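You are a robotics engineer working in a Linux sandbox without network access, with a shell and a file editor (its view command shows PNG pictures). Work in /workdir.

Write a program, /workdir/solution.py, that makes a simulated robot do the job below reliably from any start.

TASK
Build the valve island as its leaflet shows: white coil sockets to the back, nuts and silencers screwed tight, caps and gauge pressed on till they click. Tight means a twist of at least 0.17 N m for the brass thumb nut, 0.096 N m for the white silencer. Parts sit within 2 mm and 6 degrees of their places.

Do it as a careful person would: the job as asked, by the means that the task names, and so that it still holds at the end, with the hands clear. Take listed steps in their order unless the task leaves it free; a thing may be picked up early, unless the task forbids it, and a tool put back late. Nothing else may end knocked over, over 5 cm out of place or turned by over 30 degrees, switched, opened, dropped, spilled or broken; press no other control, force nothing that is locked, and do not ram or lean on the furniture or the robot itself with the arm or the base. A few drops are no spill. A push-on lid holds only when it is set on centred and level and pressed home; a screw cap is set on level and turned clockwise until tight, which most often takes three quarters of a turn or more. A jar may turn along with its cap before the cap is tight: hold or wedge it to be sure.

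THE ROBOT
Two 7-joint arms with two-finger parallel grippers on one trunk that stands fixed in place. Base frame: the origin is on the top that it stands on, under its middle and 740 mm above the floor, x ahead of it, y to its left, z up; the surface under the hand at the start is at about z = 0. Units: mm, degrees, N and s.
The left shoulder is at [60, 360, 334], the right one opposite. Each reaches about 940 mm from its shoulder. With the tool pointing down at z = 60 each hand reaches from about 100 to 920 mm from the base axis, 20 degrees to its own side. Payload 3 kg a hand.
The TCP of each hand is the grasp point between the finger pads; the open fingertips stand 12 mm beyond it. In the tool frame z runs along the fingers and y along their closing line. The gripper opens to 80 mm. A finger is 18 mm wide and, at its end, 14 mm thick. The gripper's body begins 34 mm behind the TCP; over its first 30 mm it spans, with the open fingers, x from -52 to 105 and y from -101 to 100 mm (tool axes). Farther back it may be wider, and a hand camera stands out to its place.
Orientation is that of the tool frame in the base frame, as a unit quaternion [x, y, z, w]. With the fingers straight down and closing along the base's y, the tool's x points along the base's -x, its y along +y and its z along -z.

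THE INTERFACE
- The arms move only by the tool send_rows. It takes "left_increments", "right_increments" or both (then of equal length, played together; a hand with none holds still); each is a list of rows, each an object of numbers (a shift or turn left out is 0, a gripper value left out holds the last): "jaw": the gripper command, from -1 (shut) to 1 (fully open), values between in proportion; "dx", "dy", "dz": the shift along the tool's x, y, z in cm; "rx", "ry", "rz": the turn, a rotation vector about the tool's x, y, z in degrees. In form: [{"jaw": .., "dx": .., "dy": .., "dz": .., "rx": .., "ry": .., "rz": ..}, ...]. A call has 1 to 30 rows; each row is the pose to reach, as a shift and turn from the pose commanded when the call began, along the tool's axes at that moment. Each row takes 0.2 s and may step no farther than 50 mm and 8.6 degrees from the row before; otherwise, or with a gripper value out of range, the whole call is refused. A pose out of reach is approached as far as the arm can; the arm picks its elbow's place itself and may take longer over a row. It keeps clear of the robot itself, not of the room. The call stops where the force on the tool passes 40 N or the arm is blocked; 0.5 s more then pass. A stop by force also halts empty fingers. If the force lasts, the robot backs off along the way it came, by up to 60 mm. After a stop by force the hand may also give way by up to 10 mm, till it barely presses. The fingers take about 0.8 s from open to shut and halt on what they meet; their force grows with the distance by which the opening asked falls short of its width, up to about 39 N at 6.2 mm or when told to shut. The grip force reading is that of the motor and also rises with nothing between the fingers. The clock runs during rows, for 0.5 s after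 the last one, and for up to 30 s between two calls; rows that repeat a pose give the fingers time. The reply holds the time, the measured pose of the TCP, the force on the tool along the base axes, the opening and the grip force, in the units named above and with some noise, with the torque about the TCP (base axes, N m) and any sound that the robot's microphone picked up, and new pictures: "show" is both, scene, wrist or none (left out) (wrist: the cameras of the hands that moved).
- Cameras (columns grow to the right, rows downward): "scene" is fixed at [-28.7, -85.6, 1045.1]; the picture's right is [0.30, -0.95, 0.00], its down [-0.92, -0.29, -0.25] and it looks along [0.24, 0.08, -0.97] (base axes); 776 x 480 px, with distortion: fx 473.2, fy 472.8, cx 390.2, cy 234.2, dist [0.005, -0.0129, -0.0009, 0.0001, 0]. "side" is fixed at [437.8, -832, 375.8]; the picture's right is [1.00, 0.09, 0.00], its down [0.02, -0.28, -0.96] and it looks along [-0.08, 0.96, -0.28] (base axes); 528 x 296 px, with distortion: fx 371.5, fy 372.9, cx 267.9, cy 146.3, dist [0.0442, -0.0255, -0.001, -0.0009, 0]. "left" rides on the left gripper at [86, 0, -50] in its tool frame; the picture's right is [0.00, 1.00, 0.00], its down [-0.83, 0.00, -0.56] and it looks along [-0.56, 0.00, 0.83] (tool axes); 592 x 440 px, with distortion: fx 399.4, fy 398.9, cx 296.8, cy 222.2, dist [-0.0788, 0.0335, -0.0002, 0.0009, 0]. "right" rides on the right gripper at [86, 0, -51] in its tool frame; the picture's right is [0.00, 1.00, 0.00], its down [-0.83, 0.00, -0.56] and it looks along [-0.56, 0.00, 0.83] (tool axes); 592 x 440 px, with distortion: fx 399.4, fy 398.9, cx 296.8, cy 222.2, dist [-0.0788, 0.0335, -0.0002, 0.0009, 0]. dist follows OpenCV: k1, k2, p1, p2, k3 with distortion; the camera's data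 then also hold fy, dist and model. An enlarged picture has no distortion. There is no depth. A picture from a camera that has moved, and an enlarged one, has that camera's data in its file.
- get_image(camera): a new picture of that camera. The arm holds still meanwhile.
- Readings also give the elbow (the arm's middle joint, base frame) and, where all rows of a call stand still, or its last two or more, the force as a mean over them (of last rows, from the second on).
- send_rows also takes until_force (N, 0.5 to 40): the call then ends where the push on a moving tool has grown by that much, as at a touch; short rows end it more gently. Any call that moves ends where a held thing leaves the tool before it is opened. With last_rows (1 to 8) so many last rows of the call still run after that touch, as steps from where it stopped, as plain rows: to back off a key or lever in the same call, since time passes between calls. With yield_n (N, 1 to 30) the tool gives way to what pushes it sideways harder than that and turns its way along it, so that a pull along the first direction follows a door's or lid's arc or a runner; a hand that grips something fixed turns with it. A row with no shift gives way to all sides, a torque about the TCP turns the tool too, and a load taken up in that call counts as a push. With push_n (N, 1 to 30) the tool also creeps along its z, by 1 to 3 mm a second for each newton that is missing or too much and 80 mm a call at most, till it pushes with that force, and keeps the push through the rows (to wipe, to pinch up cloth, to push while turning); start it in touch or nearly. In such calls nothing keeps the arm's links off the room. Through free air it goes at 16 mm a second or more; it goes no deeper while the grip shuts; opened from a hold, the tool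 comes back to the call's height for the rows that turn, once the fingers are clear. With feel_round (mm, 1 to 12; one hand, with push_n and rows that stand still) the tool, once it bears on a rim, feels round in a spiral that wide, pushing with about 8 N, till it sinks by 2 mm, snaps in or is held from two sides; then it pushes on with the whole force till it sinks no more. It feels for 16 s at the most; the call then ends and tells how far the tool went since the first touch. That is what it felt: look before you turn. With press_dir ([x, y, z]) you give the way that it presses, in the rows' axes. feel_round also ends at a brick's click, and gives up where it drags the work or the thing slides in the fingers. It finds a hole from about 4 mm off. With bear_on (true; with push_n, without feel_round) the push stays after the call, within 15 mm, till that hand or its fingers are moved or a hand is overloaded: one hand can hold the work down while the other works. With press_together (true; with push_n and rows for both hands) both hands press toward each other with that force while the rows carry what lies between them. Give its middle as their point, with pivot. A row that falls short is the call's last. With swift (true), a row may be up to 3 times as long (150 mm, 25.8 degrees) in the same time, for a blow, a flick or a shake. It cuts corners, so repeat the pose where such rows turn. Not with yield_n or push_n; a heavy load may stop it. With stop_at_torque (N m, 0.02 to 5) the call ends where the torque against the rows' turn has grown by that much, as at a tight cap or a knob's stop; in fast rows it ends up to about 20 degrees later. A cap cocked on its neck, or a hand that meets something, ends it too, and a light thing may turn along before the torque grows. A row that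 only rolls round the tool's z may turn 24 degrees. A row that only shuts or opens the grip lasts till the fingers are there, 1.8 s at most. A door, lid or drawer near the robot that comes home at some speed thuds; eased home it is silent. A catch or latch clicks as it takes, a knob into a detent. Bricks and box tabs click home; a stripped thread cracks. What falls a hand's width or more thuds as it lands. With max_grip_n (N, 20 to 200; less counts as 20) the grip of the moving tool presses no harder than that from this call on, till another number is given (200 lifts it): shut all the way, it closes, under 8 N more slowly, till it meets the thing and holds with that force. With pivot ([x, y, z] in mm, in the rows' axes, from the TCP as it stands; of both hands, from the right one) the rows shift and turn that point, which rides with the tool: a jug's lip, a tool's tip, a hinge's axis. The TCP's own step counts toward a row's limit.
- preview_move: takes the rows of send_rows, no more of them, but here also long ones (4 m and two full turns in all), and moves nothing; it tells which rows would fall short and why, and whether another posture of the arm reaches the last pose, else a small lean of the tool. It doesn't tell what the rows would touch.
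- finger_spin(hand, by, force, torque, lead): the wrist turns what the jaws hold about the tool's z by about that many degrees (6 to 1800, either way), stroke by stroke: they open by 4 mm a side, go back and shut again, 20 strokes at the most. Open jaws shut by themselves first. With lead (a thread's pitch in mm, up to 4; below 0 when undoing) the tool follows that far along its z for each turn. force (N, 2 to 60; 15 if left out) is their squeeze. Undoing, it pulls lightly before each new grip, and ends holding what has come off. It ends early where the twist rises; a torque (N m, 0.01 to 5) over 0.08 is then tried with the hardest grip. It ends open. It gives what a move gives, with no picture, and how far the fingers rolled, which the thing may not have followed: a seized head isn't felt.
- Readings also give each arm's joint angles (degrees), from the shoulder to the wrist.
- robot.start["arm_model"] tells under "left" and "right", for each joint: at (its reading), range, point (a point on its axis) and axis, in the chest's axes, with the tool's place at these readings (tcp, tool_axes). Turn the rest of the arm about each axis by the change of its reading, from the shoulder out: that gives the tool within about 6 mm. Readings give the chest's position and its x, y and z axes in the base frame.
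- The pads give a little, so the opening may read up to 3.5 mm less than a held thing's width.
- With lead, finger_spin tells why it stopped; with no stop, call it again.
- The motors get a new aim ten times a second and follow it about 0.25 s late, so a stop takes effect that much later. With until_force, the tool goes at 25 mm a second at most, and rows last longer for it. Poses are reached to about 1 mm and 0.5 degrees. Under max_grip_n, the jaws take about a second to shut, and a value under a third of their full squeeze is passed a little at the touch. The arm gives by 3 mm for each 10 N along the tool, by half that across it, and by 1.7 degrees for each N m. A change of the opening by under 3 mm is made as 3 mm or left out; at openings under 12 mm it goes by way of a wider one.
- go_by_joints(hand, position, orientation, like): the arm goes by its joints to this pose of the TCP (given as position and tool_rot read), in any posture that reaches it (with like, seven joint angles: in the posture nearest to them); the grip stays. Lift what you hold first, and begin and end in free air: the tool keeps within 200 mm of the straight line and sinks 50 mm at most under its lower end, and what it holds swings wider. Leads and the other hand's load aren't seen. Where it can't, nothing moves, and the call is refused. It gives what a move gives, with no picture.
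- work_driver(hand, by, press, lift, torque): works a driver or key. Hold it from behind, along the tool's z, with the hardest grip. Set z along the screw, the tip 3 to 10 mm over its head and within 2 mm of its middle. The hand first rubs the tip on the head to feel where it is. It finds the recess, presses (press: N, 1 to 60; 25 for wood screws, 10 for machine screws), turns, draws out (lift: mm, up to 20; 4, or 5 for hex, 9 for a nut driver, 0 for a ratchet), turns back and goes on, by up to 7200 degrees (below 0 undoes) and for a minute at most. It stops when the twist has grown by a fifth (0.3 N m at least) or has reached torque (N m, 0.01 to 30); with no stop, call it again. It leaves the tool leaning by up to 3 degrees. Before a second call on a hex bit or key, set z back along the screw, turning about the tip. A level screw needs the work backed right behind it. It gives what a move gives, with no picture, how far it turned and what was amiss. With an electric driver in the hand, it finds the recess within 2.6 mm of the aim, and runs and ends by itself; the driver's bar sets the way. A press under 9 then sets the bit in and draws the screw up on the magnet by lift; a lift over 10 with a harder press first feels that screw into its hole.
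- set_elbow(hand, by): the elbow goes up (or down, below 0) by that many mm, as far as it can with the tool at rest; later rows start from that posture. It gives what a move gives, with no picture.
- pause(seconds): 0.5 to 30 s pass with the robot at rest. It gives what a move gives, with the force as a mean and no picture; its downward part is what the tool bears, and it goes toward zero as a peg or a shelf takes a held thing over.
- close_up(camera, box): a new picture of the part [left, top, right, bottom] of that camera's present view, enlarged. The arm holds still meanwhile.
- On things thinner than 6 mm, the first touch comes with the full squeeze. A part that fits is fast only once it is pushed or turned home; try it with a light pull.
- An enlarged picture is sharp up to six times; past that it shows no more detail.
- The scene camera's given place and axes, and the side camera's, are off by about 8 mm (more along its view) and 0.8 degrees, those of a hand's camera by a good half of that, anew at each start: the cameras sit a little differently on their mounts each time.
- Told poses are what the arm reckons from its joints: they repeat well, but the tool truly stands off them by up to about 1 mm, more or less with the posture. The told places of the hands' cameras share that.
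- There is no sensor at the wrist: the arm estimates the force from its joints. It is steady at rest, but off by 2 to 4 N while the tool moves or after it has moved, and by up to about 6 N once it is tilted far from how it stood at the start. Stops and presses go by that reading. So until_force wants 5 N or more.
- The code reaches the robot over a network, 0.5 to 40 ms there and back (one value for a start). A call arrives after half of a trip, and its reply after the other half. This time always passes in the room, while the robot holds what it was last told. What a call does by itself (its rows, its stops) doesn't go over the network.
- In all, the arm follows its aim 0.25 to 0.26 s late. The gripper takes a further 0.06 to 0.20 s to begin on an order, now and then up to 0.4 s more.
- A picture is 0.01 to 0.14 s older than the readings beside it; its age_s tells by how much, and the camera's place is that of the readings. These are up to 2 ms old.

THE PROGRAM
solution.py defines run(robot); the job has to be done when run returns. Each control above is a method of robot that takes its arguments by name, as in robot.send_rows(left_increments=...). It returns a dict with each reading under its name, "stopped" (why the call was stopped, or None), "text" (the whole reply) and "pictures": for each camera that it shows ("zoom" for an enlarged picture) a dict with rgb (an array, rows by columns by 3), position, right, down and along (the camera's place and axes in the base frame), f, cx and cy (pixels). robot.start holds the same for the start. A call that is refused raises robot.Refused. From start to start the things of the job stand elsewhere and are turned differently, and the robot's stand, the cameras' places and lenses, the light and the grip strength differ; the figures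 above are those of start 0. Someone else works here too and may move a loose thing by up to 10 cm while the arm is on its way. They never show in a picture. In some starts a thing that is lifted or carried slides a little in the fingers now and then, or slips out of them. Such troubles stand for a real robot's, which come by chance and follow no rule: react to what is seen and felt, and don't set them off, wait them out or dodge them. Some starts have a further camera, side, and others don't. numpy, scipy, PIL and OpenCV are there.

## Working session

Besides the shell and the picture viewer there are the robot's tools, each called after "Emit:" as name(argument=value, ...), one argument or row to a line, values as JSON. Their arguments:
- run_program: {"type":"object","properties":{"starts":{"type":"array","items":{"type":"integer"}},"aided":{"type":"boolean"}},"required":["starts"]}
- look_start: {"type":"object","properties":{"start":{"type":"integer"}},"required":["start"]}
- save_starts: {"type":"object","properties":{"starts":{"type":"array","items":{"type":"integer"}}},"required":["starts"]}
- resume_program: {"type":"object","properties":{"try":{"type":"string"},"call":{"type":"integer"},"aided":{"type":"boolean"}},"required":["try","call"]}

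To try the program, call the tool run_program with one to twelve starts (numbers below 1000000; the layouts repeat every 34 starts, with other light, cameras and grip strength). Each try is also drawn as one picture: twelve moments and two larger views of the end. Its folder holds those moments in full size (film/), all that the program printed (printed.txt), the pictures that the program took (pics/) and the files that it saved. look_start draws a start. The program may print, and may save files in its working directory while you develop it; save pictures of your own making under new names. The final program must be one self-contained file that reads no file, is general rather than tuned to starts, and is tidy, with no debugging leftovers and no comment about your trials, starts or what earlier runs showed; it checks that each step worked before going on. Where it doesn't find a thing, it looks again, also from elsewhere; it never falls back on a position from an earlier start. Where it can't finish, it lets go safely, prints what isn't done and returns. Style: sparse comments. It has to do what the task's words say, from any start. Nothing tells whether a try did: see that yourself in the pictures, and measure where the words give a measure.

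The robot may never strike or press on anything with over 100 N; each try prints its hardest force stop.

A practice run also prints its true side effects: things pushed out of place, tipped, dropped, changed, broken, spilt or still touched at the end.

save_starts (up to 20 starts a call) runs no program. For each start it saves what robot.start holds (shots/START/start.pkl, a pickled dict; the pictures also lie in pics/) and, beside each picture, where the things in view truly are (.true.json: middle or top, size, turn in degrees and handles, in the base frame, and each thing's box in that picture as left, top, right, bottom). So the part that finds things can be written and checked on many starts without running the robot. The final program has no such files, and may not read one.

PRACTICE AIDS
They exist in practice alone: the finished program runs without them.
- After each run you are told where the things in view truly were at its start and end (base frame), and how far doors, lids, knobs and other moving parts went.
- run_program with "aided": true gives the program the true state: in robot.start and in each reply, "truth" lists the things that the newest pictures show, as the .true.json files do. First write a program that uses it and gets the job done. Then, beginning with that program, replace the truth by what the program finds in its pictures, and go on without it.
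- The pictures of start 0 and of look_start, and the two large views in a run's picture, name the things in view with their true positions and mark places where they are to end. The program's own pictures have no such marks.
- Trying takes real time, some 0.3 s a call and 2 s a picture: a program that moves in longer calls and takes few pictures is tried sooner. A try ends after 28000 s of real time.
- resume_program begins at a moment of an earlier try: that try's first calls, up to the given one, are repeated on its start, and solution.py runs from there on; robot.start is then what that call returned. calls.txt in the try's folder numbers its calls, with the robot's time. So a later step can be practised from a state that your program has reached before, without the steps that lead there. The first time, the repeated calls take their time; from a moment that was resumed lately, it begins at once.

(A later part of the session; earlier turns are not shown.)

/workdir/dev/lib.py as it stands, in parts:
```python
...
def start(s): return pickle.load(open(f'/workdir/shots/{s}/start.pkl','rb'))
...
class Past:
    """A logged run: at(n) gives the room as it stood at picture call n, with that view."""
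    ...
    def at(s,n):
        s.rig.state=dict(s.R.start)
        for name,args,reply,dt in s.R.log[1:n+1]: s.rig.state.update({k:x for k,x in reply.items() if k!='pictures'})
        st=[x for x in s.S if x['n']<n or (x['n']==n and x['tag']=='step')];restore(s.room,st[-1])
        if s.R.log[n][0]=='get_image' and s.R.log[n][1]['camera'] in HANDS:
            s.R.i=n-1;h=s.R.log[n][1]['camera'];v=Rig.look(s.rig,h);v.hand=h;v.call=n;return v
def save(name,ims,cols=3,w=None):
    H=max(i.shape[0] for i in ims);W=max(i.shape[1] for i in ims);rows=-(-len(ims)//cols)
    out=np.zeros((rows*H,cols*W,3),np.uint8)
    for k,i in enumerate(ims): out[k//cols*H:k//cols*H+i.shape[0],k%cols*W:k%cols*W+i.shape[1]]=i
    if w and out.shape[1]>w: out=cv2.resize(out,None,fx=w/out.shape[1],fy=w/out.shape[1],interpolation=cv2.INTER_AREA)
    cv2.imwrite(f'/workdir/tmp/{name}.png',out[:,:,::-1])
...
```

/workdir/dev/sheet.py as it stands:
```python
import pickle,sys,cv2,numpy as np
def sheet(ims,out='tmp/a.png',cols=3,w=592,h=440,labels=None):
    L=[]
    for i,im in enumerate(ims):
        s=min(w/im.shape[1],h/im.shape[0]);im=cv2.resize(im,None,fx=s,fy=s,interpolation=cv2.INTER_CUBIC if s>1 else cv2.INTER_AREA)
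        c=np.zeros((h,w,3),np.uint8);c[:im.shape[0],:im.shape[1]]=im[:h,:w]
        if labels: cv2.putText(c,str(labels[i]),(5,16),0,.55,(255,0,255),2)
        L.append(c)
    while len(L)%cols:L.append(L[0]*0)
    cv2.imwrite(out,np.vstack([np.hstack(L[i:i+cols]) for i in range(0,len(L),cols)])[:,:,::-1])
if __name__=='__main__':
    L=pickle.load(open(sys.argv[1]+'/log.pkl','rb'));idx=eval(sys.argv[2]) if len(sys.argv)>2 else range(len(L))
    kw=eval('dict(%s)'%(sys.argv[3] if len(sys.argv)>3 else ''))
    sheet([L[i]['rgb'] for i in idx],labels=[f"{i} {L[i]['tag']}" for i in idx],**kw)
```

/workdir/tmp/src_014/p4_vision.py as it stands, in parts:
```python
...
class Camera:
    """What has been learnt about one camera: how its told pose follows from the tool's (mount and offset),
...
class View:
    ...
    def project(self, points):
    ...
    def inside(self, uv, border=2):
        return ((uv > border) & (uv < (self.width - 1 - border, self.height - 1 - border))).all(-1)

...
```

```bash
cd /workdir; cat src/pb_work.py src/pc_job.py
```

```text
# ---------------------------------------------------------------- handling the parts

PECKS = [(0, 0), (1.3, 0), (-1.3, 0), (0, 1.3), (0, -1.3), (2.6, 0), (-2.6, 0), (3.9, 0), (-3.9, 0)]


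class Worker:
    def __init__(self, finder):
        self.finder, self.room, self.rig = finder, finder.room, finder.rig
        self.planner, self.hold, self.source = Planner(self.room), None, None

    def rise(self, hand, least=0.0):
        rig, T, opening, load = self.rig, self.rig.tool(hand), self.rig.opening(hand), self.room.loads[hand]
        if apply(T, bounds(opening, load)[:, BOX_CORNERS])[..., 2].min() < self.room.table + 125:
            start, high, _, _ = self.room.way_up(hand, rig.joints(hand), T, opening, load, max(least, 3))
            rig.back_off(hand, shift(z=3) @ T, start, high)

    def lower(self, hand, *goals, force=TOUCH, step=2.5):
        """Goes gently through the goals; gives how far above the last one the tool was stopped.
        As the force is only an estimate, a touch counts once it has come twice in the same place."""
        height = np.inf
        for _ in range(5):
            stopped = self.rig.glide(hand, *goals, step=step, until_force=force)["stopped"] or ""
            T = self.rig.tool(hand)
            before, height = height, (T - goals[-1])[2, 3]
            if "as was asked" not in stopped or before - height < 0.7 or height < 0.3:
                break
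            goals = [goal for goal in goals if goal[2, 3] < T[2, 3]]
        return height

    def feel(self, hand, force):
        """Feels round for the way in, and pushes down with that force."""
        down = -self.rig.tool(hand)[2, :3]
        self.rig.call("send_rows", **{hand + "_increments": [{"dz": 0.0}] * 3}, push_n=force, feel_round=4,
                      press_dir=down.tolist())

    def peck(self, hand, T, entry, depth, force):
        """Lowers the tool to depth over T, and a little aside as long as the load stays on the rim, at entry.
        Gives the height over T at which it has gone in, or None."""
        axes, heights = turn("z", line_yaw(T[:3, 1]))[:3, :3], []

        def dip(x, y):
            at = shift(*axes @ (x, y, 0)) @ T
            if heights:
                top = max(heights) + 3
                self.rig.glide(hand, shift(z=top - heights[-1]) @ self.rig.tool(hand), shift(z=top) @ at, step=4)
            heights.append(self.lower(hand, shift(z=depth) @ at, force=force, step=1.5) + depth)
            self.check_load(hand)

        for x, y in PECKS:
            dip(x, y)
            if heights[-1] < entry - 1.7 or heights[-1] < max(heights) - 2.5:
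                return heights[-1]
            if min(heights) > entry + 5:
                return None
        dip(*PECKS[np.argmin(heights) if np.ptp(heights) > 1.5 else 0])
        return heights[-1] if heights[-1] < max(heights) - 2.5 else None

    def go_over(self, hand, stance, height=45.0):
        """Brings the tool to that height over the stance."""
        rig, room, above = self.rig, self.room, shift(z=height) @ stance.T
        room.park(other(hand))
        try:
            room.travel(hand, stance.q_high, stance.high)
            self.check_load(hand)
            if not rig.can_glide(hand, above, stance.T):
                if (q := room.follow(hand, stance.q, above, rig.opening(hand))) is not None:
                    room.travel(hand, q, above)
                if not rig.can_glide(hand, above, stance.T):
                    raise Trouble("the arm cannot go down there")
        except Trouble:
            self.check_load(hand)
            self.planner.failed += [(hand, stance.T)] * 2
            raise
        return above

    def grips_load(self, hand):
        width = self.hold.width
        return (0.5 * width if self.hold.rough else width - 4.5) < self.rig.opening(hand) < width + 2.5

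    def check_load(self, hand):
        load = self.room.loads[hand]
        if load and self.rig.opening(hand) < 2.5:
            part, self.room.loads[hand] = load[0], None
            part.T = self.rig.tool(hand) @ load[1]
            self.finder.lost.append(part)
            raise Trouble(f"the {part.name} slipped out of the fingers")

    def grip(self, plan):
        rig, room, hand, part, stance = self.rig, self.room, plan.hand, plan.part, plan.pick
        self.hold, before = plan.hold, part.T
        rig.jaws(hand, stance.opening)
        rig.glide(hand, self.go_over(hand, stance) @ shift(z=-30))
        self.finder.confirm(rig.look(hand), part)
        T = part.T @ inv(before) @ stance.T
        if stands_round(part):
            T = shift(*(part.T - before)[:3, 3]) @ stance.T
        self.planner.need = 0.0
        fresh = self.planner.clearance(T, plan.hold.width, 1.0)
        try:
            if fresh is None:
                raise Trouble(f"no room for the fingers at the {part.name}")
            if fresh.opening != stance.opening:
                rig.jaws(hand, fresh.opening)
            if self.lower(hand, shift(z=40) @ fresh.T, fresh.T) > 2:
                raise Trouble(f"the hand met something at the {part.name}")
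            rig.jaws(hand, 0)
            if not self.grips_load(hand):
                rig.jaws(hand, max(fresh.opening, rig.opening(hand) + 6))
                raise Trouble(f"the {part.name} was not gripped")
        except Trouble:
            self.planner.failed.append((hand, T))
            raise
        held = inv(rig.tool(hand)) @ part.T
        held[1, 3] -= apply(held, plan.hold.point)[1]
        room.loads[hand], self.source = (part, held), copy.copy(stance)
        self.source.T, self.source.opening = rig.tool(hand), fresh.opening
        room.replace([part], [])

    def aim(self, hand, berth, goal):
        """Looks at load and berth together; gives the tool's pose with the load at goal, and a stance for it
        unless the load has shifted too far in the fingers."""
        part, before = self.room.loads[hand]
        view = self.rig.look(hand)
        held, _ = self.finder.in_hand(view, part, before, self.hold)
        self.room.loads[hand] = (part, held)
        T = self.finder.drift(view, berth, [(part.shape, view.tool @ held)]) @ goal @ inv(held)
        for self.planner.need in (0.9, -0.8) if alike(inv(held), inv(before), 9, 12) else ():
            if stance := self.planner.clearance(goal @ inv(held), self.hold.width, berth.drop + 1):
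                return T, stance
        return T, None

    def descend(self, hand, stance, height=0.0):
        """Brings the load to that height over the stance, the last part of the way by feel."""
        self.rig.glide(hand, self.go_over(hand, stance, max(45, height + 30)))
        self.lower(hand, shift(z=height) @ stance.T, step=5)
        self.check_load(hand)

    def unload(self, hand, T):
        """From now on the load counts as a thing that lies at T."""
        part = self.room.loads[hand][0]
        part.T, self.room.loads[hand] = T, None
        self.room.replace([], [part])

    def withdraw(self, hand, opening):
        self.rig.jaws(hand, opening)
        above = shift(z=45) @ self.rig.tool(hand)
        self.rig.back_off(hand, above, above @ shift(z=-30), step=12)

    def set_down(self, hand, stance, T):
        self.descend(hand, stance)
        self.unload(hand, T)
        self.withdraw(hand, stance.opening)

    def put_plan(self, hand, berth):
        self.rise(hand, 45)
        self.check_load(hand)
        return self.planner.put_held(hand, self.room.loads[hand][1], self.hold.width, berth)

    def insert(self, hand, berth):
        """Brings the load into the berth; gives its pose at home, the tool's pose with it there, and the stance."""
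        for _ in range(3):
            goal, planned = self.put_plan(hand, berth)
            self.descend(hand, planned, berth.entry + 12 - planned.lift)
            T, stance = self.aim(hand, berth, goal)
            if stance:
                self.lower(hand, shift(z=berth.entry + 3) @ T)
                if berth.seat(self, hand, T, stance):
                    return goal, shift(*(self.rig.tool(hand) - T)[:2, 3]) @ T, stance
                self.planner.failed.append((hand, T))
        raise Trouble(f"the {berth.name} does not go in")

    def verify(self, hand, part, berth):
        """Makes sure by eye that the part sits at home."""
        views = [self.rig.look(hand)]
        seen = self.finder.at_berth(views[0], part, berth)
        if seen.score < 0.33:
            self.rise(hand)
            if view := self.finder.close_look(part.centre):
                views.append(view)
                seen = max(seen, self.finder.at_berth(view, part, berth), key=lambda t: t.score)
        if seen.score < 0.33 and not part.attached:
            askew = self.finder.askew(views, part, berth.entry)
            if self.finder.convincing(askew):
                seen = askew
            elif seen.score < 0.25:
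                self.finder.lose(part)
                raise Trouble(f"the {part.name} did not stay in its place")
        off = untwist(inv(part.T) @ seen.T)
        off[2], off[5] = max(off[2], 0), off[5] * (KINDS[part.name].period != ROUND)
        if self.finder.convincing(seen) and (np.linalg.norm(off[:3]) > 1.9 or np.linalg.norm(off[3:]) > 5):
            part.doubts += 1
            if part.doubts < 3:
                part.T = shift(z=off[2]) @ part.T if part.attached else seen.T
                self.room.update()
                raise Trouble(f"the {part.name} is not home")
            print(f"The {part.name} may not be quite home.")
        return off, seen.score

    def move(self, plan):
        hand, part, berth = plan.hand, plan.part, plan.berth
        self.grip(plan)
        if plan.place is plan.pick:
            goal, stance = pose(berth.T[:3, 3], part.T[:3, :3]), self.source
            T = shift(z=(goal - part.T)[2, 3]) @ stance.T
        elif berth.base is None:
            goal, stance = self.put_plan(hand, berth)
            self.set_down(hand, stance, berth.settled(goal))
            if plan.hold.rough or stance.lift > 7:
                self.finder.lose(part)
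            return
        else:
            goal, T, stance = self.insert(hand, berth)
        self.unload(hand, goal)
        part.steady = True
        try:
            berth.fasten(self, hand, part, T, stance)
        finally:
            self.withdraw(hand, stance.opening)
        self.verify(hand, part, berth)

    def put_back(self, hand):
        """Sets the load down where it was taken, or failing that on a free spot, or on whatever is under it."""
        part, held = self.room.loads[hand]
        rests = [None] if alike(self.source.T @ held, part.T, 3, 5) else []
        rests += [Rest(part, spot, round(tilt_of(part.T))) for spot in self.planner.free_spots(part)[:3]]
        for rest in rests:
            try:
                self.rise(hand, 45)
                goal, stance = self.put_plan(hand, rest) if rest else (part.T, self.source)
                self.set_down(hand, stance, rest.settled(goal) if rest else goal)
            except Trouble as trouble:
                print(f"Putting the {part.name} down: {trouble}")
            if self.room.loads[hand] is None:
                return
        T = self.rig.tool(hand)
        self.lower(hand, shift(z=self.room.table - T[2, 3]) @ T, force=6)
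        self.unload(hand, self.rig.tool(hand) @ held)
        self.finder.lose(part)
        self.withdraw(hand, self.hold.width + 12)

    def clear_hands(self):
        for hand in HANDS:
            if self.room.loads[hand]:
                self.put_back(hand)
            self.rise(hand)

    def clear_way(self, steps):
        """Takes away the parts that the next steps would shut in."""
        for _ in range(8):
            try:
                self.clear_hands()
                self.finder.find_lost()
                if (plan := self.planner.clearing_move(steps)) is None:
                    return
                self.move(plan)
            except Trouble as trouble:
                print(f"Clearing the way: {trouble}")

    def fit_part(self, berth):
        """Gets a part of the berth's kind home in it, in as many moves and tries as that takes."""
        second_looks = 2
        for _ in range(24):
            try:
                self.clear_hands()
                self.finder.find_lost()
                parts = self.room.named(berth.name)
                parts = ([t for t in parts if t.attached and berth.has(t)] or [t for t in parts if t.loose]
                         or [self.finder.search(berth.name)])
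                if parts[0] is None:
                    print(f"No {berth.name} was found.")
                    return False
                plan = self.planner.next_move(parts, berth)
                if plan is None:
                    if (second_looks := second_looks - 1) < 0:
                        return False
                    self.planner.start_afresh()
                    for part in parts:
                        if not part.attached:
                            self.finder.lose(part)
                    raise Trouble("the hands cannot get at it")
                self.move(plan)
                if plan.berth is berth:
                    plan.part.fitted = True
                    return True
            except Trouble as trouble:
                print(f"{berth.name}: {trouble}")
        return False


# ---------------------------------------------------------------- the job

class PressFit(Berth):
    fastened = True

    def seat(self, worker, hand, T, stance):
        worker.rig.sounds.clear()
        return worker.peck(hand, T, self.entry, -4, 6) is not None

    def fasten(self, worker, hand, part, T, stance):
        """Presses till it clicks: first in the grip, then with the shut fingers on its top."""
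        rig = worker.rig

        def press(*forces):
            for force in (*forces, None):
                if any(word in sound for sound in rig.sounds for word in ("snap", "click")):
                    rig.sounds.clear()
                    return True
                if force:
                    rig.glide(hand, shift(z=-20) @ rig.tool(hand), step=1.2, until_force=force)
            return False

        part.attached = press(22, 34, 34)
        if not part.attached:
            rig.jaws(hand, stance.opening)
            top = apply(self.T, part.shape.corners)[:, 2].max()
            above = pose((*self.T[:2, 3], top + 34), rig.tool(hand)[:3, :3])
            rig.glide(hand, pose((*T[:2, 3], top + 34), above[:3, :3]), above, step=10)
            rig.jaws(hand, 0)
            worker.lower(hand, shift(z=-24) @ above, force=6)
            part.attached = press(36)
            rig.back_off(hand, above, step=10)
        if not part.attached:
            raise Trouble(f"the {self.name} did not click")


class Thread(Berth):
    """The part drops in as far as loose over its place before the thread takes. It is turned by stroke degrees
    at a time, in a grip of that squeeze."""

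    fastened, pitch = True, 1.0

    def __init__(self, name, T, base, entry, loose, stroke, squeeze, torque):
        super().__init__(name, T, base, entry, 0.0, min(stroke, 90))
        self.loose, self.stroke, self.squeeze, self.torque = loose, stroke, squeeze, torque

    def seat(self, worker, hand, T, stance):
        return worker.peck(hand, T, self.entry, 0, 6) is not None

    def spin(self, rig, hand, T, by):
        """Turns the part; gives how far, and whether the twist was reached."""
        start = rig.tool(hand)
        reply = rig.call("finger_spin", hand=hand, by=by, force=self.squeeze, torque=self.torque, lead=self.pitch)
        if reply["stopped"] and "twist" not in reply["stopped"]:
            raise Trouble(f"the {self.name} could not be turned ({reply['stopped']})")
        end = rig.tool(hand)
        height = np.clip((end - T)[2, 3], 0, self.loose + 1)
        rig.glide(hand, pose(T[:3, 3] + height * UP, (start if by <= self.sweep else end)[:3, :3]))
        return reply["fingers rolled"], bool(reply["stopped"])

    def fasten(self, worker, hand, part, T, stance):
        """Turns till the twist is there twice running."""
        part.attached, turned, was_tight = True, 0.0, False
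        while turned < 360 * (self.loose / self.pitch + 3):
            rolled, tight = self.spin(worker.rig, hand, T, 60 if was_tight else self.stroke)
            if tight and was_tight:
                return
            turned, was_tight = turned + max(rolled, 30), tight
        raise Trouble(f"the {self.name} does not get tight")


class FirstNut(Thread):
    """Stops just clear of the bar: tightened alone, the nut would tip the bar up over the nearest valve."""

    def fasten(self, worker, hand, part, T, stance):
        rig, bar = worker.rig, None

        def at(height, u=0.0):
            return pose(T[:3, 3] + height * UP + u * self.T[:3, 0], rig.tool(hand)[:3, :3])

        def touch(u):
            rig.glide(hand, at(32, u), step=12)
            height = worker.lower(hand, at(-6, u), force=6, step=1.5)
            rig.back_off(hand, at(32, u), step=12)
            return height

        gap = 0.0 if part.attached else min((rig.tool(hand) - T)[2, 3], self.loose + 0.5) - 1.5
        part.attached = True
        for _ in range(5):
            by = 360 * (gap - 0.5) / self.pitch
            while by > 30:
                rolled, tight = self.spin(rig, hand, T, min(by, self.stroke))
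                by = 0 if tight else by - max(rolled, 30)
            rig.jaws(hand, stance.opening)
            rig.glide(hand, at(32), step=12)
            rig.jaws(hand, 0)
            bar = touch(54) if bar is None else bar
            gap = touch(0) - bar - part.shape.corners[:, 2].max()
            if gap < 1.1:
                return
            rig.jaws(hand, stance.opening)
            worker.lower(hand, at(gap), step=5)
        raise Trouble("the nut does not go down its stud")


def leaflet_steps(room):
    island, base = room.island, room.named("manifold")[0]

    def at(u, v, z):
        return island @ shift(u, v, z), base

    valves = dict(zip(("blue valve", "red valve", "block", "green valve"), STATIONS))
    stems = [u for name, u in valves.items() if name != "block"]
    steps = [Berth("seal", *at(u, 0, 0), entry=12, drop=7) for u in STATIONS]
    # The block has no stem to take it by, so it goes in while its neighbours' stems are not yet in the way.
    steps += [Berth(name, *at(valves[name], 0, 5), entry=7) for name in sorted(valves, key="block".__ne__)]
    steps += [Berth("bar", *at(0, STUDS[0][1], 37), entry=18.5, drop=3)]
    steps += [kind("nut", *at(*STUDS[side], 45), entry=10.5, loose=6.5, stroke=540, squeeze=40, torque=0.24)
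              for kind, side in ((FirstNut, 0), (Thread, 1), (Thread, 0))]
    steps += [Berth("coil", *at(u, STEM_BACK, 37), entry=37, drop=3) for u in stems]
    steps += [PressFit("cap", *at(u, STEM_BACK, 65), entry=9, drop=0) for u in stems]
    steps += [Thread("silencer", *at(*port, 0), entry=8, loose=4, stroke=60, squeeze=25, torque=0.135)
              for port in EXHAUSTS]
    return steps + [PressFit("gauge", *at(*GAUGE_PORT, -10), entry=10, drop=0)]


def run(robot):
    room = Room(Rig(robot))
    survey = Survey(room)
    worker, steps = Worker(Finder(survey)), None
    try:
        survey.explore()
        worker.finder.take_stock()
        steps = leaflet_steps(room)
        while steps:
            worker.clear_way(steps)
            if not worker.fit_part(steps[0]):
                break
            steps.pop(0)
    except Trouble as trouble:
        print(f"Stopped: {trouble}")
    try:
        worker.clear_hands()
        for hand in HANDS:
            room.park(hand)
    except Trouble as trouble:
        print(f"The hands could not be parked: {trouble}")
    if steps is None or steps:
        print("Not done:", "everything" if steps is None else ", ".join(step.name for step in steps))
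```

```bash
cd /workdir/dev; cat lib.py; cat t121.py t122.py; ls -t | head -12; ls ../runs | tail -30
```

```text
import os;os.environ['OMP_NUM_THREADS']=os.environ['OPENBLAS_NUM_THREADS']='1'
import sys,pickle,json,time,glob
sys.path.insert(0,'/workdir/dev')
for _f in sorted(glob.glob('/workdir/src/p*.py')): exec(compile(open(_f).read(),_f,'exec'))
from sheet import sheet
np.set_printoptions(precision=2,suppress=True,linewidth=200)
def start(s): return pickle.load(open(f'/workdir/shots/{s}/start.pkl','rb'))
def things(s):
    seen={}
    for f in glob.glob(f'/workdir/shots/{s}/pics/*.true.json'):
        for t in json.load(open(f))['things']: seen[(t['name'],tuple(t['centre']))]=t
    return list(seen.values())
def arms(s=0):
    d=start(s);c=pose(d['chest position'],np.array(d['chest axes']).T)
    return {h:Arm(d['arm_model'][h],c) for h in HANDS}
def views_of(run,cams=None):
    cams=cams or {}
    out=[]
    for p in pickle.load(open(f'/workdir/runs/{run}/log.pkl','rb')):
        v=View(p,cams.setdefault(p['cam'],Camera()));v.p=p;out.append(v)
    return out
def overlay(view,items,z=4,pad=12,others=(),box=None):
    O=[Outline(view,s,T,[*others,*[x for x in items if x[1] is not T]]) for s,T in items]
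    uv=np.vstack([o.uv for o in O]+[np.zeros((0,2))])
    if box is None:
        if len(uv)==0: return view.rgb
        lo=np.maximum(uv.min(0)-pad,0).astype(int);hi=np.minimum(uv.max(0)+pad,(view.width,view.height)).astype(int)
    else: lo,hi=np.maximum(np.array(box[:2]),0).astype(int),np.array(box[2:]).astype(int)
    im=cv2.resize(view.rgb[lo[1]:hi[1],lo[0]:hi[0]],None,fx=z,fy=z,interpolation=cv2.INTER_CUBIC)
    for p in uv: cv2.circle(im,tuple((((p-lo+.5)*z-.5)*8).astype(int).tolist()),int(8*max(1,z/4)),(255,0,255),-1,cv2.LINE_AA,3)
    return im
def calls(run):
    out=[]
    with open(f'/workdir/runs/{run}/calls.pkl','rb') as f:
        while True:
            try: out.append(pickle.load(f))
            except Exception: break
    files=sorted(glob.glob(f'/workdir/runs/{run}/pics/*.png'),key=lambda x:int(os.path.basename(x).split('_')[0]));used={}
    for name,args,reply,dt in out:
        for cam,p in reply.get('pictures',{}).items():
            mine=[x for x in files if x.endswith(f'_{cam}.png')]
            k=used.get(cam,0)
            while k<len(mine) and np.abs(np.array(json.load(open(mine[k][:-3]+'json'))['position'] if json.load(open(mine[k][:-3]+'json')).get('position') else p['position'])-p['position']).max()>.2: k+=1
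            if k<len(mine): p['file']=mine[k]
            used[cam]=k+1
    return out
def loaded(reply):
    r=dict(reply)
    if 'pictures' in r: r['pictures']={c:{**p,'rgb':cv2.imread(p['file'])[:,:,::-1].copy()} for c,p in r['pictures'].items() if 'file' in p}
    return r
class Replay:
    """Feeds the logged replies back, whatever is asked, as long as the controls match."""
    class Refused(Exception): pass
    def __init__(s,run): s.log=calls(run);s.start=loaded(s.log[0][2]);s.i=0
    def __getattr__(s,name):
        def f(**k):
            s.i+=1
            if s.i>=len(s.log) or s.log[s.i][0]!=name: raise EOFError(f'replay differs at {s.i}: {name}')
            if 'refused' in s.log[s.i][2]: raise s.Refused(s.log[s.i][2]['refused'])
            return loaded(s.log[s.i][2])
        return f
def run_views(run,upto=10**9):
    """The rig and the hand views of a run, without replaying its logic."""
    R=Replay(run);rig=Rig(R);vs=[]
    for i,(name,args,reply,dt) in enumerate(R.log[1:upto],1):
        if name=='get_image' and args['camera'] in HANDS and 'refused' not in reply:
            R.i=i-1;v=rig.look(args['camera']);v.call=i;v.hand=args['camera'];v.opening=rig.opening(v.hand);v.q=rig.joints(v.hand);vs.append(v)
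        elif name!='get_image': rig.state.update({k:x for k,x in reply.items() if k!='pictures'})
    return rig,vs
def surveyed(run,upto=10**9):
    """A Survey as it stands after the cameras are settled, from a run's pictures."""
    import os
    rig,vs=run_views(run,upto);room=Room(rig);sv=Survey(room);f=f'/workdir/runs/{run}/sight.pkl'
    if os.path.exists(f): Ts=pickle.load(open(f,'rb'))
    else: Ts=[sight_manifold(v) for v in vs];pickle.dump(Ts,open(f,'wb'))
    sv.views=vs;sv.sightings=[(v,T) for v,T in zip(vs,Ts) if T is not None]
    T=shift(*np.median([T[:2,3] for v,T in sv.sightings],0),28)@turn('z',-90)
    room.things=[Thing('manifold',T),Thing('fittings',T)];sv.set_island(T);sv.settle_cameras()
    return sv
def states(d):
    out=[]
    with open(d+'/states.pkl','rb') as f:
        while True:
            try: out.append(pickle.load(f))
            except Exception: return out
def restore(room,st):
    def th(name,T,score,fitted,solids):
        shape=None
        if solids: shape=Shape([Solid([(c[c[:,2]==z,:2],z) for z in np.unique(c[:,2])]) for c in solids],(),3.)
        t=Thing(name,T,score,shape);t.fitted=fitted;return t
    room.island=st['island'];room.table=room.island[2,3]-DECK;room.things=[th(*t) for t in st['things']];room.update()
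    room.loads={h:l and (th(*l[0]),l[1]) for h,l in st['loads'].items()}
    for h,(fix,mat,err,*more) in st['cams'].items():
        c=room.rig.cameras[h];c.fix,c.mat,c.arm.errors=fix,mat,np.r_[err,0,0,0][:10]
        if more: c.mount,c.offset=more
class Past:
    """A logged run: at(n) gives the room as it stood at picture call n, with that view."""
    def __init__(s,run):
        s.R=Replay(run);s.S=states(f'/workdir/runs/{run}');s.rig=Rig(s.R);s.room=Room(s.rig);s.sv=Survey(s.room);s.F=Finder(s.sv)
        s.pics=[i for i,c in enumerate(s.R.log) if c[0]=='get_image']
    def at(s,n):
        s.rig.state=dict(s.R.start)
        for name,args,reply,dt in s.R.log[1:n+1]: s.rig.state.update({k:x for k,x in reply.items() if k!='pictures'})
        st=[x for x in s.S if x['n']<n or (x['n']==n and x['tag']=='step')];restore(s.room,st[-1])
        if s.R.log[n][0]=='get_image' and s.R.log[n][1]['camera'] in HANDS:
            s.R.i=n-1;h=s.R.log[n][1]['camera'];v=Rig.look(s.rig,h);v.hand=h;v.call=n;return v
def save(name,ims,cols=3,w=None):
    H=max(i.shape[0] for i in ims);W=max(i.shape[1] for i in ims);rows=-(-len(ims)//cols)
    out=np.zeros((rows*H,cols*W,3),np.uint8)
    for k,i in enumerate(ims): out[k//cols*H:k//cols*H+i.shape[0],k%cols*W:k%cols*W+i.shape[1]]=i
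    if w and out.shape[1]>w: out=cv2.resize(out,None,fx=w/out.shape[1],fy=w/out.shape[1],interpolation=cv2.INTER_AREA)
    cv2.imwrite(f'/workdir/tmp/{name}.png',out[:,:,::-1])
def marked(view,shape,T,others=(),size=330,r=None):
    """Crop with edge points, green where borne out."""
    o=Outline(view,shape,T,others,3.);c=view.project(apply(T,shape.middle));r=r or int(shape.radius*view.focal[0]/np.linalg.norm(view.eye-apply(T,shape.middle)))+8;z=size/(2*r)
    M=np.float32([[z,0,(r-c[0])*z],[0,z,(r-c[1])*z]]);im=cv2.warpAffine(view.rgb,M,(size,size),flags=cv2.INTER_CUBIC)
    if o.count:
        off,m=o.peaks(1.5);g=np.exp(-.5*off**2)*np.minimum(m/.6,1)
        for p,x in zip(o.uv,g): cv2.circle(im,tuple(((M@np.r_[p,1])*8).astype(int).tolist()),10,(int(255*(1-x)),int(255*x),0),-1,cv2.LINE_AA,3)
    cv2.putText(im,'%.2f f%.2f'%(rate([view],shape,T,others),tone_fill(view,shape,T,others)),(3,16),0,.55,(255,255,0),1)
    return im
from lib import *
import collections
np.set_printoptions(precision=0)
run,name=sys.argv[1:3];at=np.array(eval(sys.argv[3]),float)
P=Past(run);n=[x['n'] for x in P.S if x['tag']=='step'][int(sys.argv[4]) if len(sys.argv)>4 else 0];P.at(n);room=P.room;room.allows=lambda h,T:True
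pl=Planner(room);part=min(room.named(name),key=lambda t:np.linalg.norm(t.centre[:2]-at));print(part.centre,[(t.name,t.centre) for t in room.others(part) if np.linalg.norm(t.centre-part.centre)<120])
for rough in(0,1):
    C=collections.Counter();ex={}
    for base,hold,T in pl.grips(part,rough):
        st=pl.clearance(T,hold.width,3. if rough else 5.)
        if not st: C['room']+=1;continue
        for h in HANDS:
            q=room.rig.arms[h].postures(st.T,6.)
            if not len(q): k='ik'
            else:
                g,s=room.arm_gaps(h,q,st.opening)
                k='gap' if g.max()<=0 else 'spare' if np.minimum(g,s+DOUBT).max()<=0 else 'ok' if pl.posture(h,copy.copy(st),None,0) else 'way'
                ex.setdefault((h,k),[]).append((round(tilt_of(T@DOWN)),round(heading_of(T)),round(g.max()),round(s.max())))
            C[h,k]+=1
    print(rough,dict(C));[print(k,v[:6]) for k,v in ex.items()]
from lib import *
P=Past('011_start53');n=[x['n'] for x in P.S if x['tag']=='step'][0];P.at(n);room=P.room
for yaw in (0,180):
  for pitch in (-40,-30,-20,0,20,30,40):
    T=grip_pose((78,-4,8),yaw,pitch,6.5);g,f=room.box_gaps(T,bounds(23));print(yaw,pitch,T[:3,2].round(1),g.round(),f.min().round())
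print(len(room.stand),Shape(MAST_FOOT,spacing=4).cloud.min(0),Shape(MAST_FOOT,spacing=4).cloud.max(0))
t123.py
t122.py
t121.py
e8.py
t119.py
t120.py
e7.py
t118.py
e6.py
t117.py
t116.py
t115.py
010_start43
010_start46
010_start50
010_start51
010_start61
011_start39
011_start42
011_start44
011_start45
011_start47
011_start48
011_start49
011_start53
011_start55
011_start56
011_start57
011_start58
012_start39
012_start42
012_start44
012_start45
012_start47
012_start48
012_start55
012_start56
012_start57
012_start58
013_start39
013_start44
013_start57
```

```bash
cd /workdir; cat src/p6_rig.py src/p8_survey.py
```

```text
# ---------------------------------------------------------------- the robot

ROW_KEYS = ("dx", "dy", "dz", "rx", "ry", "rz")


def as_rows(hand, moves):
    return {hand + "_increments": [dict(zip(ROW_KEYS, (m * (0.1, 0.1, 0.1, 1, 1, 1)).tolist())) for m in moves]}


class Rig:
    """The robot's readings, and its moves in terms of base-frame poses."""

    def __init__(self, robot):
        self.robot, self.state = robot, dict(robot.start)
        chest = pose(self.state["chest position"], np.array(self.state["chest axes"]).T)
        self.arms = {h: Arm(self.state["arm_model"][h], chest) for h in HANDS}
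        self.cameras = {h: Camera(self.arms[h]) for h in HANDS}
        self.lenses = {h: View(self.state["pictures"][h], self.cameras[h]) for h in HANDS}
        self.pairs = {h: [(self.told(h), self.lenses[h].told)] for h in HANDS}
        for hand in HANDS:
            self.learn_mount(hand)
        self.sounds = []

    def call(self, control, **arguments):
        try:
            reply = getattr(self.robot, control)(**arguments)
        except self.robot.Refused as refusal:
            raise Trouble(f"{control} was refused: {refusal}")
        self.state.update(reply)
        if reply.get("heard"):
            self.sounds.append(str(reply["heard"]))
        return reply

    def told(self, hand):
        return pose(self.state[hand + "_position"], Rotation.from_quat(self.state[hand + "_tool_rot"]).as_matrix())

    def tool(self, hand):
        return self.arms[hand].bias(self.joints(hand)) @ self.told(hand)

    def learn_mount(self, hand):
        pairs, camera = self.pairs[hand], self.cameras[hand]
        first = inv(pairs[0][0]) @ pairs[0][1]

        def misses(x):
            return np.r_[0.1 * x[6:], np.ravel([untwist(inv(shift(*x[6:]) @ tool @ first @ twist(x)) @ eye)
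                                                for tool, eye in pairs])]

        x = least_squares(misses, np.zeros(9)).x
        camera.mount, camera.offset = first @ twist(x), x[6:]

    def joints(self, hand):
        return np.array(self.state[hand + "_joint angles"], float)

    def opening(self, hand):
        return float(self.state[hand + "_opening"])

    def moves(self, hand, goals, step, spin=8.0):
        """Shifts and turns in the tool's axes, one for each row, that lead in straight lines through the goals."""
        back, last, out = inv(self.tool(hand)), np.zeros(6), []
        for goal in goals:
            move = untwist(back @ goal)
            change = move - last
            count = int(np.ceil(max(np.linalg.norm(change[:3]) / step, np.linalg.norm(change[3:]) / spin, 0.1)))
            out += [last + change * (k + 1) / count for k in range(count)]
            last = move
        return out if len(out) <= 30 else self.moves(hand, goals, 1.2 * step, min(1.2 * spin, 24.0))

    def preview(self, hand, moves):
        """Why these moves would fall short, if they would."""
        text = self.call("preview_move", **as_rows(hand, moves))["text"]
        return text.partition("would fall short")[2]

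    def can_glide(self, hand, *goals):
        """Whether the arm gets through the goals; before the last two rows it may swerve a little."""
        moves = self.moves(hand, goals, 20)
        fault = self.preview(hand, moves)
        short = re.search(r"(\d+) \(.*?short by ([\d.]+) mm and ([\d.]+)", fault)
        return not fault or bool(short) and int(short[1]) < len(moves) - 1 and float(short[2]) + float(short[3]) < 12

    def glide(self, hand, *goals, step=20.0, **options):
        return self.call("send_rows", **as_rows(hand, self.moves(hand, goals, step)), **options)

    def back_off(self, hand, *goals, step=20.0):
        """The same away from a touch, whose force can stop the first row."""
        if "in row 1 " in (self.glide(hand, *goals, step=step)["stopped"] or ""):
            self.glide(hand, *goals, step=step)

    def jaws(self, hand, width):
        self.call("send_rows", **{hand + "_increments": [{"jaw": float(np.clip(width / 40 - 1, -1, 1))}]})

    def swing(self, hand, T, q):
        T = inv(self.arms[hand].bias(q)) @ T
        return self.call("go_by_joints", hand=hand, position=T[:3, 3].tolist(), like=q.tolist(),
                         orientation=Rotation.from_matrix(T[:3, :3]).as_quat().tolist())

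    def bulk(self, joints, hand=None):
        """The robot as one posed shape, without the wrist of that hand."""
        balls = [MAST_BALLS, [[0, 0, 15, 48], [0, 0, 70, 38]], ball_row((-95, 0, 100), (45, 0, 100), 30, 5)]
        for side, arm in self.arms.items():
            balls.append(arm.bulk(joints[side])[:len(arm.foot) + (arm.link_of < (5 if side == hand else 7)).sum()])
        balls = np.vstack(balls)
        return Balls(balls[:, :3], balls[:, 3]), np.eye(4)

    def screens(self, hand, T, opening, joints):
        """What of the robot can block this hand's camera."""
        fingers = [(SHAPES["finger"], T @ turn("z", a) @ shift(y=opening / 2)) for a in (0, 180)]
        return [self.bulk(joints, hand)] + fingers

    def look(self, hand):
        picture = self.call("get_image", camera=hand)["pictures"][hand]
        joints = {h: self.joints(h) for h in HANDS}
        screens = self.screens(hand, self.tool(hand), self.opening(hand), joints)
        view = View(picture, self.cameras[hand], joints[hand], screens)
        self.pairs[hand].append((self.told(hand), view.told))
        return view

    def gaze(self, hand, target, yaw, distance, slant):
        """The tool pose from which the camera sees target at that distance, slant degrees off the vertical."""
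        R = turn("z", yaw) @ DOWN @ turn("y", 34 - slant)
        camera = R @ self.cameras[hand].mount
        return shift(*(target - distance * camera[:3, 2] - camera[:3, 3])) @ R


# ---------------------------------------------------------------- looking about

def calibrate(sightings, island):
    """The island's pose, the hand cameras' true mounts and the joint errors, from views of the manifold."""
    cameras, data = list(dict.fromkeys(view.camera for view, _ in sightings)), []
    for view, T in sightings:
        view.locate(view.told)
        o = Outline(view, SHAPES["manifold"], T, (), 3.0)
        offset, merit = o.peaks(1.0)
        good = (merit > 0.55) & (abs(offset) < 1.0) & (o.own[:, 2] > -0.1)
        weight = np.sqrt(o.weight[good] / o.weight[good].sum()) * np.linalg.norm(view.eye - T[:3, 3]) / view.focal[0]
        data.append((view, o.own[good], o.normal[good], (o.uv + offset[:, None] * o.normal)[good], weight))
    prior = np.r_[[30, 30, 1, 0.05, 0.05, 5], np.tile([6, 6, 10] + [0.6] * 3 + [0.07] * 7 + [0.7] * 3, len(cameras))]

    def misses(x):
        for camera, own in zip(cameras, x[6:].reshape(-1, 16)):
            camera.fix, camera.arm.errors = twist(own[:6]), own[6:]
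        T, out = island @ twist(x[:6]), []
        for view, own, normal, seen, weight in data:
            view.locate()
            out.append(weight * ((view.project(apply(T, own)) - seen) * normal).sum(1))
        return out

    x = least_squares(lambda x: np.concatenate([0.06 * x / prior, *misses(x)]), np.zeros(len(prior))).x
    return island @ twist(x[:6]), [np.linalg.norm(miss) for miss in misses(x)]


def sight_manifold(view):
    """The manifold's pose as this view has it; the port pattern alone leaves station, row and scale open."""
    spots = []
    for rise in (0, -10, 10, -20, 20, -30, 30):
        spots.append(spot_manifold(view, DECK + rise))
        score, G = max(spots, key=lambda s: s[0])
        if score > 0.62:
            break
    if score < 0.4:
        return None
    shape, ray, found = SHAPES["manifold"], view.eye - G[:3, 3], []
    spreads = max(1.0, view.focal[0] / np.linalg.norm(ray)) * np.array([3, 2, 1.5, 1, 0.7])
    for u, rise, v in itertools.product((0, -34, 34), (0, -8, 8), (0, -9, 9)):
        T = shift(*(rise * ray / ray[2])) @ G @ shift(u, v)
        T = fit([view], shape, T, free=(9, 9, 9, 1, 1, 5), spreads=spreads)
        found.append((Outline(view, shape, T).agreement(), T))
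        if found[-1][0] > 0.8:
            break
    agreement, T = max(found, key=lambda f: f[0])
    return T if agreement > 0.45 else None


class Survey:
    """Finds the island, learns the hand cameras on it, and finds the things round it."""

    def __init__(self, room):
        self.room, self.rig = room, room.rig
        self.views, self.sightings, self.outlooks, self.scene_spot = [], [], None, None

    def set_island(self, T):
        room = self.room
        room.island, room.table = T, T[2, 3] - DECK
        for thing in room.things:
            if thing.name in ("manifold", "fittings"):
                thing.T = T
        room.update()

    def locate_island(self):
        room, rig = self.room, self.rig
        scene = View(rig.state["pictures"]["scene"], Camera())
        T = sight_manifold(scene)
        if T is not None:
            self.scene_spot = scene.on_level(scene.project(T[:3, 3]), DECK)[0]
        for hand, y in (("left", 300), ("right", -100), ("left", 100), ("left", 520), ("right", -350)):
            if T is None:
                room.reach(hand, rig.gaze(hand, np.array([280, y, 0.0]), 0, 480, 0))
                T = sight_manifold(rig.look(hand))
        if T is None:
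            raise Trouble("the manifold was not found")
        T = shift(*T[:2, 3], DECK) @ turn("z", yaw_of(T))
        # Until the leaflets are found, the whole back of the bench counts as taken up by them.
        room.things = [Thing("manifold", T), Thing("fittings", T)]
        room.things += [Thing("leaflet", T @ shift(u, 150, -DECK)) for u in (-220, 200, 620)]
        self.set_island(T)

    def learn_camera(self, hand):
        room, rig = self.room, self.rig

        def posture(yaw, distance, slant):
            T = rig.gaze(hand, room.island[:3, 3], yaw, distance, slant)
            q, cost, _ = room.postures(hand, T, 10)
            if len(q) and cost[0] < 9 and min(room.hand_gaps(T, 80)) > 20:
                return q[0, 6], T
            return None

        shots = []
        for distance, slant, picks in ((200, 34, (0, 0.5, 1)), (250, 0, (0.25, 0.75)), (230, 50, (0.5,))):
            options = [p for yaw in range(0, 360, 15) if (p := posture(yaw, distance, slant))]
            options.sort(key=lambda p: p[0])
            shots += [options[round(f * (len(options) - 1))] for f in picks if options]
        for _, T in sorted(shots, key=lambda p: p[0]):
            try:
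                room.reach(hand, T)
            except Trouble:
                continue
            self.add(rig.look(hand))
        if sum(view.camera is rig.cameras[hand] for view, _ in self.sightings) < 3:
            raise Trouble(f"the {hand} camera could not be set up on the manifold")

    def add(self, view):
        self.views.append(view)
        if view.inside(view.project(self.room.island[:3, 3]), 30) and (T := sight_manifold(view)) is not None:
            self.sightings.append((view, T))

    def settle_cameras(self):
        for hand in HANDS:
            self.rig.learn_mount(hand)
        middle = np.median([T[:3, 3] for _, T in self.sightings], axis=0)
        sightings = [(view, T) for view, T in self.sightings if np.linalg.norm(T[:3, 3] - middle) < 45]
        while True:
            if min(sum(view.camera is c for view, _ in sightings) for c in self.rig.cameras.values()) < 3:
                raise Trouble("the views of the manifold do not agree")
            T, misses = calibrate(sightings, self.room.island)
            if max(misses) < 1.0:
                break
            sightings.pop(np.argmax(misses))
        self.set_island(T)
        for view in self.views:
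            view.locate()
        mat = apply(T, [[u, v, -DECK] for u in range(-380, 380, 10) for v in range(-100, 160, 10)])
        for camera in self.rig.cameras.values():
            seen = []
            for view in self.views:
                if view.camera is camera:
                    uv = view.project(mat)
                    seen += list(view.sample(view.smooth, uv)[self.visible(view, mat)])
                    view.cache.clear()
            camera.mat = np.log(np.median(seen, axis=0) + 8)

    def visible(self, view, points):
        seen = view.inside(view.project(points), 22)
        seen[seen] = ~view.hidden(points[seen], posed(t for t in self.room.things if t.name == "manifold"))
        return seen

    def plan_outlooks(self):
        """Poses from which a hand's camera overlooks a part of the bench, and the spots that each shows."""
        room, rig = self.room, self.rig
        spots = apply(room.island, [[u, v, 15 - DECK] for u in range(-600, 561, 20) for v in range(-340, 341, 20)])
        local = apply(inv(room.island), spots)
        self.spots = spots[(spots[:, 0] > -60) & ((local[:, 1] < 230) | (abs(abs(local[:, 0]) - 330) < 130))]
        self.outlooks = []
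        for hand in HANDS:
            for u in (-430, -220, 0, 220, 400):
                for v, yaw in [(v, yaw) for v in (-190, -40, 120) for yaw in range(0, 360, 45)]:
                    T = rig.gaze(hand, apply(room.island, (u, v, -DECK)), yaw, 440, 5)
                    q, cost, _ = room.postures(hand, T, 15)
                    if len(q) and cost[0] < 7 and min(room.hand_gaps(T, 80)) > 24:
                        view = copy.copy(rig.lenses[hand])
                        view.locate(T @ rig.cameras[hand].mount)
                        view.screens = rig.screens(hand, T, 80, {**room.parking, hand: q[0]})
                        self.outlooks.append((hand, T, q[0], self.visible(view, self.spots)))

    def next_view(self, wanted, hands=HANDS):
        """Takes the picture that shows most of the wanted spots, and wants these less from then on."""
        rig = self.rig
        gains = [(wanted @ shown) * (hand in hands) * (1 - np.abs(q - rig.joints(hand)).max() / 1500)
                 for hand, _, q, shown in self.outlooks]
        for i in np.argsort(gains)[::-1][:6]:
            hand, T, q, shown = self.outlooks[i]
            try:
                view = self.look_from(hand, q, T)
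            except Trouble:
                continue
            wanted[shown] *= 0.2
            return view
        raise Trouble("no place to look from")

    def look_from(self, hand, q, T):
        self.room.park(other(hand))
        self.room.travel(hand, q, T)
        if self.rig.opening(hand) < 75:
            self.rig.jaws(hand, 80)
        return self.rig.look(hand)

    def overview(self):
        """The scene camera's picture with both arms parked, roughly set right on the manifold."""
        for hand in HANDS:
            self.room.park(hand, 1)
        picture = self.rig.call("get_image", camera="scene")["pictures"]["scene"]
        view = View(picture, Camera(), screens=[self.rig.bulk(self.room.parking)])
        if self.scene_spot is not None:
            view.locate(shift(*(self.room.island[:3, 3] - self.scene_spot)[:2]) @ view.frame)
        return view

    def explore(self):
        self.locate_island()
        self.plan_outlooks()
        wanted = np.ones(len(self.spots))
        for hand, side in zip(HANDS, (1, -1)):
            self.learn_camera(hand)
            mine = wanted * (side * self.spots[:, 1] > -60)
            for _ in range(5):
                if max(mine @ shown for h, _, _, shown in self.outlooks if h == hand) < 60:
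                    break
                self.add(self.next_view(mine, [hand]))
                wanted[self.visible(self.views[-1], self.spots)] *= 0.2
        self.settle_cameras()
```

```bash
cd /workdir/dev; cat t123.py; cat > t124.py <<'E'
from lib import *
out=[]
for run in ('011_start53','011_start44','011_start49','011_start39'):
    P=Past(run)
    for n in P.pics[:60]:
        try: v=P.at(n)
        except Exception as e: continue
        if v is None: continue
        p=np.array([40,0,80.]);uv=v.project(p)
        if v.inside(uv,50) and (p-v.eye)@v.frame[:3,2]>0:
            d=v.eye-p
            out.append((run,n,d,v,uv))
print([(r[-2:],n,d.round()) for r,n,d,v,uv in out])
out.sort(key=lambda o:o[2][2]/np.linalg.norm(o[2]))
ims=[]
for r,n,d,v,uv in out[:2]+sorted(out,key=lambda o:abs(o[2][0]))[:4]:
    s=int(110*v.focal[0]/np.linalg.norm(d));z=220/s
    M=np.float32([[z,0,(s-uv[0])*z],[0,z,(s-uv[1])*z]]);im=cv2.warpAffine(v.rgb,M,(440,440),flags=cv2.INTER_CUBIC)
    im=(255*(im/255.)**.55).astype(np.uint8)
    for x in(0,20,40,63):
      for y in(-29,29):
        for h in (105,):
            cv2.circle(im,tuple((M@np.r_[v.project(np.array([x,y,h],float)),1]).astype(int).tolist()),2,(255,0,255),-1)
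    cv2.putText(im,str(v.eye.round()),(3,16),0,.5,(255,255,0),1)
    ims.append(im)
save('a',ims,3)
E
rm -f ../tmp/a.png; timeout 500 python3 t124.py
```

```text
from lib import *
P=Past('011_start53');ims=[]
for n in P.pics[:40]:
    if P.R.log[n][1]['camera'] not in HANDS: continue
    try: v=P.at(n)
    except Exception: continue
    if v.inside(v.project(np.array([30,0,60.])),40): 
        ims.append(overlay(v,[(Shape(MAST_FOOT,spacing=6),np.eye(4))],z=1.1,box=(0,0,592,440)));print(n,v.eye)
save('a',ims[:4],2)
[('53', 32, array([213.,  46., 359.])), ('44', 26, array([217.,  65., 358.])), ('49', 25, array([200., 113., 358.])), ('39', 32, array([220.,  27., 358.]))]
```

View /workdir/tmp/a.png

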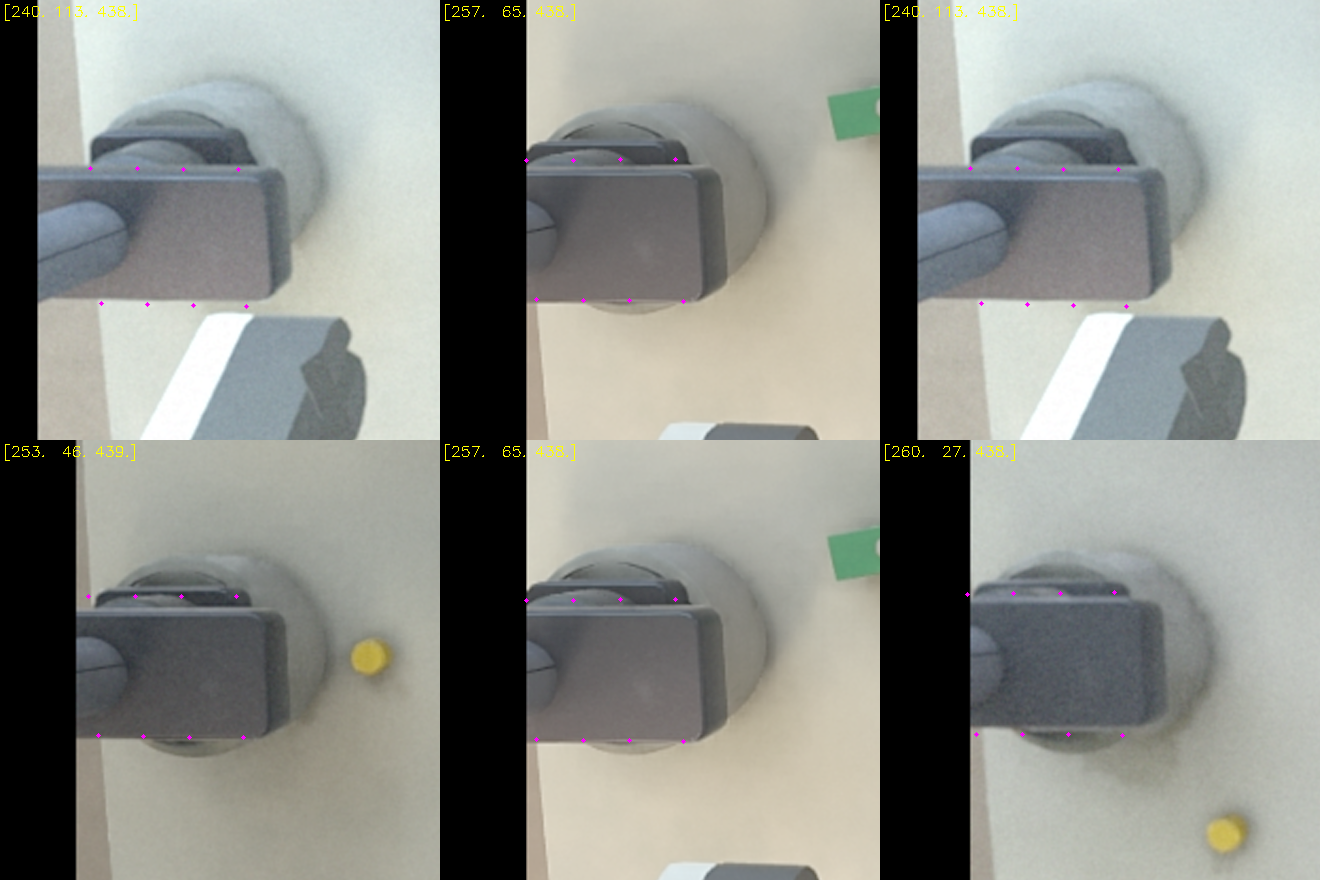

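```bash
cd /workdir/dev; cat > t125.py <<'E'
from lib import *
ims=[]
for s in range(34):
    d=start(s)
    if 'side' not in d['pictures']: continue
    v=View(d['pictures']['side'],Camera())
    p=np.array([10,0,70.]);uv=v.project(p)
    if not v.inside(uv,10): continue
    D=np.linalg.norm(v.eye-p);r=int(140*v.focal[0]/D);z=220/r
    M=np.float32([[z,0,(r-uv[0])*z],[0,z,(r-uv[1])*z]]);im=cv2.warpAffine(v.rgb,M,(440,440),flags=cv2.INTER_CUBIC)
    for x,y,h in [(63,-29,105),(63,29,105),(63,-29,86),(-107,-29,105),(52,0,0),(-52,0,0)]:
            cv2.circle(im,tuple((M@np.r_[v.project(np.array([x,y,h],float)),1]).astype(int).tolist()),2,(255,0,255),-1)
    cv2.putText(im,str(s)+str(v.eye.round()),(3,16),0,.5,(255,255,0),1)
    ims.append(im)
print(len(ims));save('a',ims[:6],3)
E
rm -f ../tmp/a.png; timeout 500 python3 t125.py
```

```text
34
```

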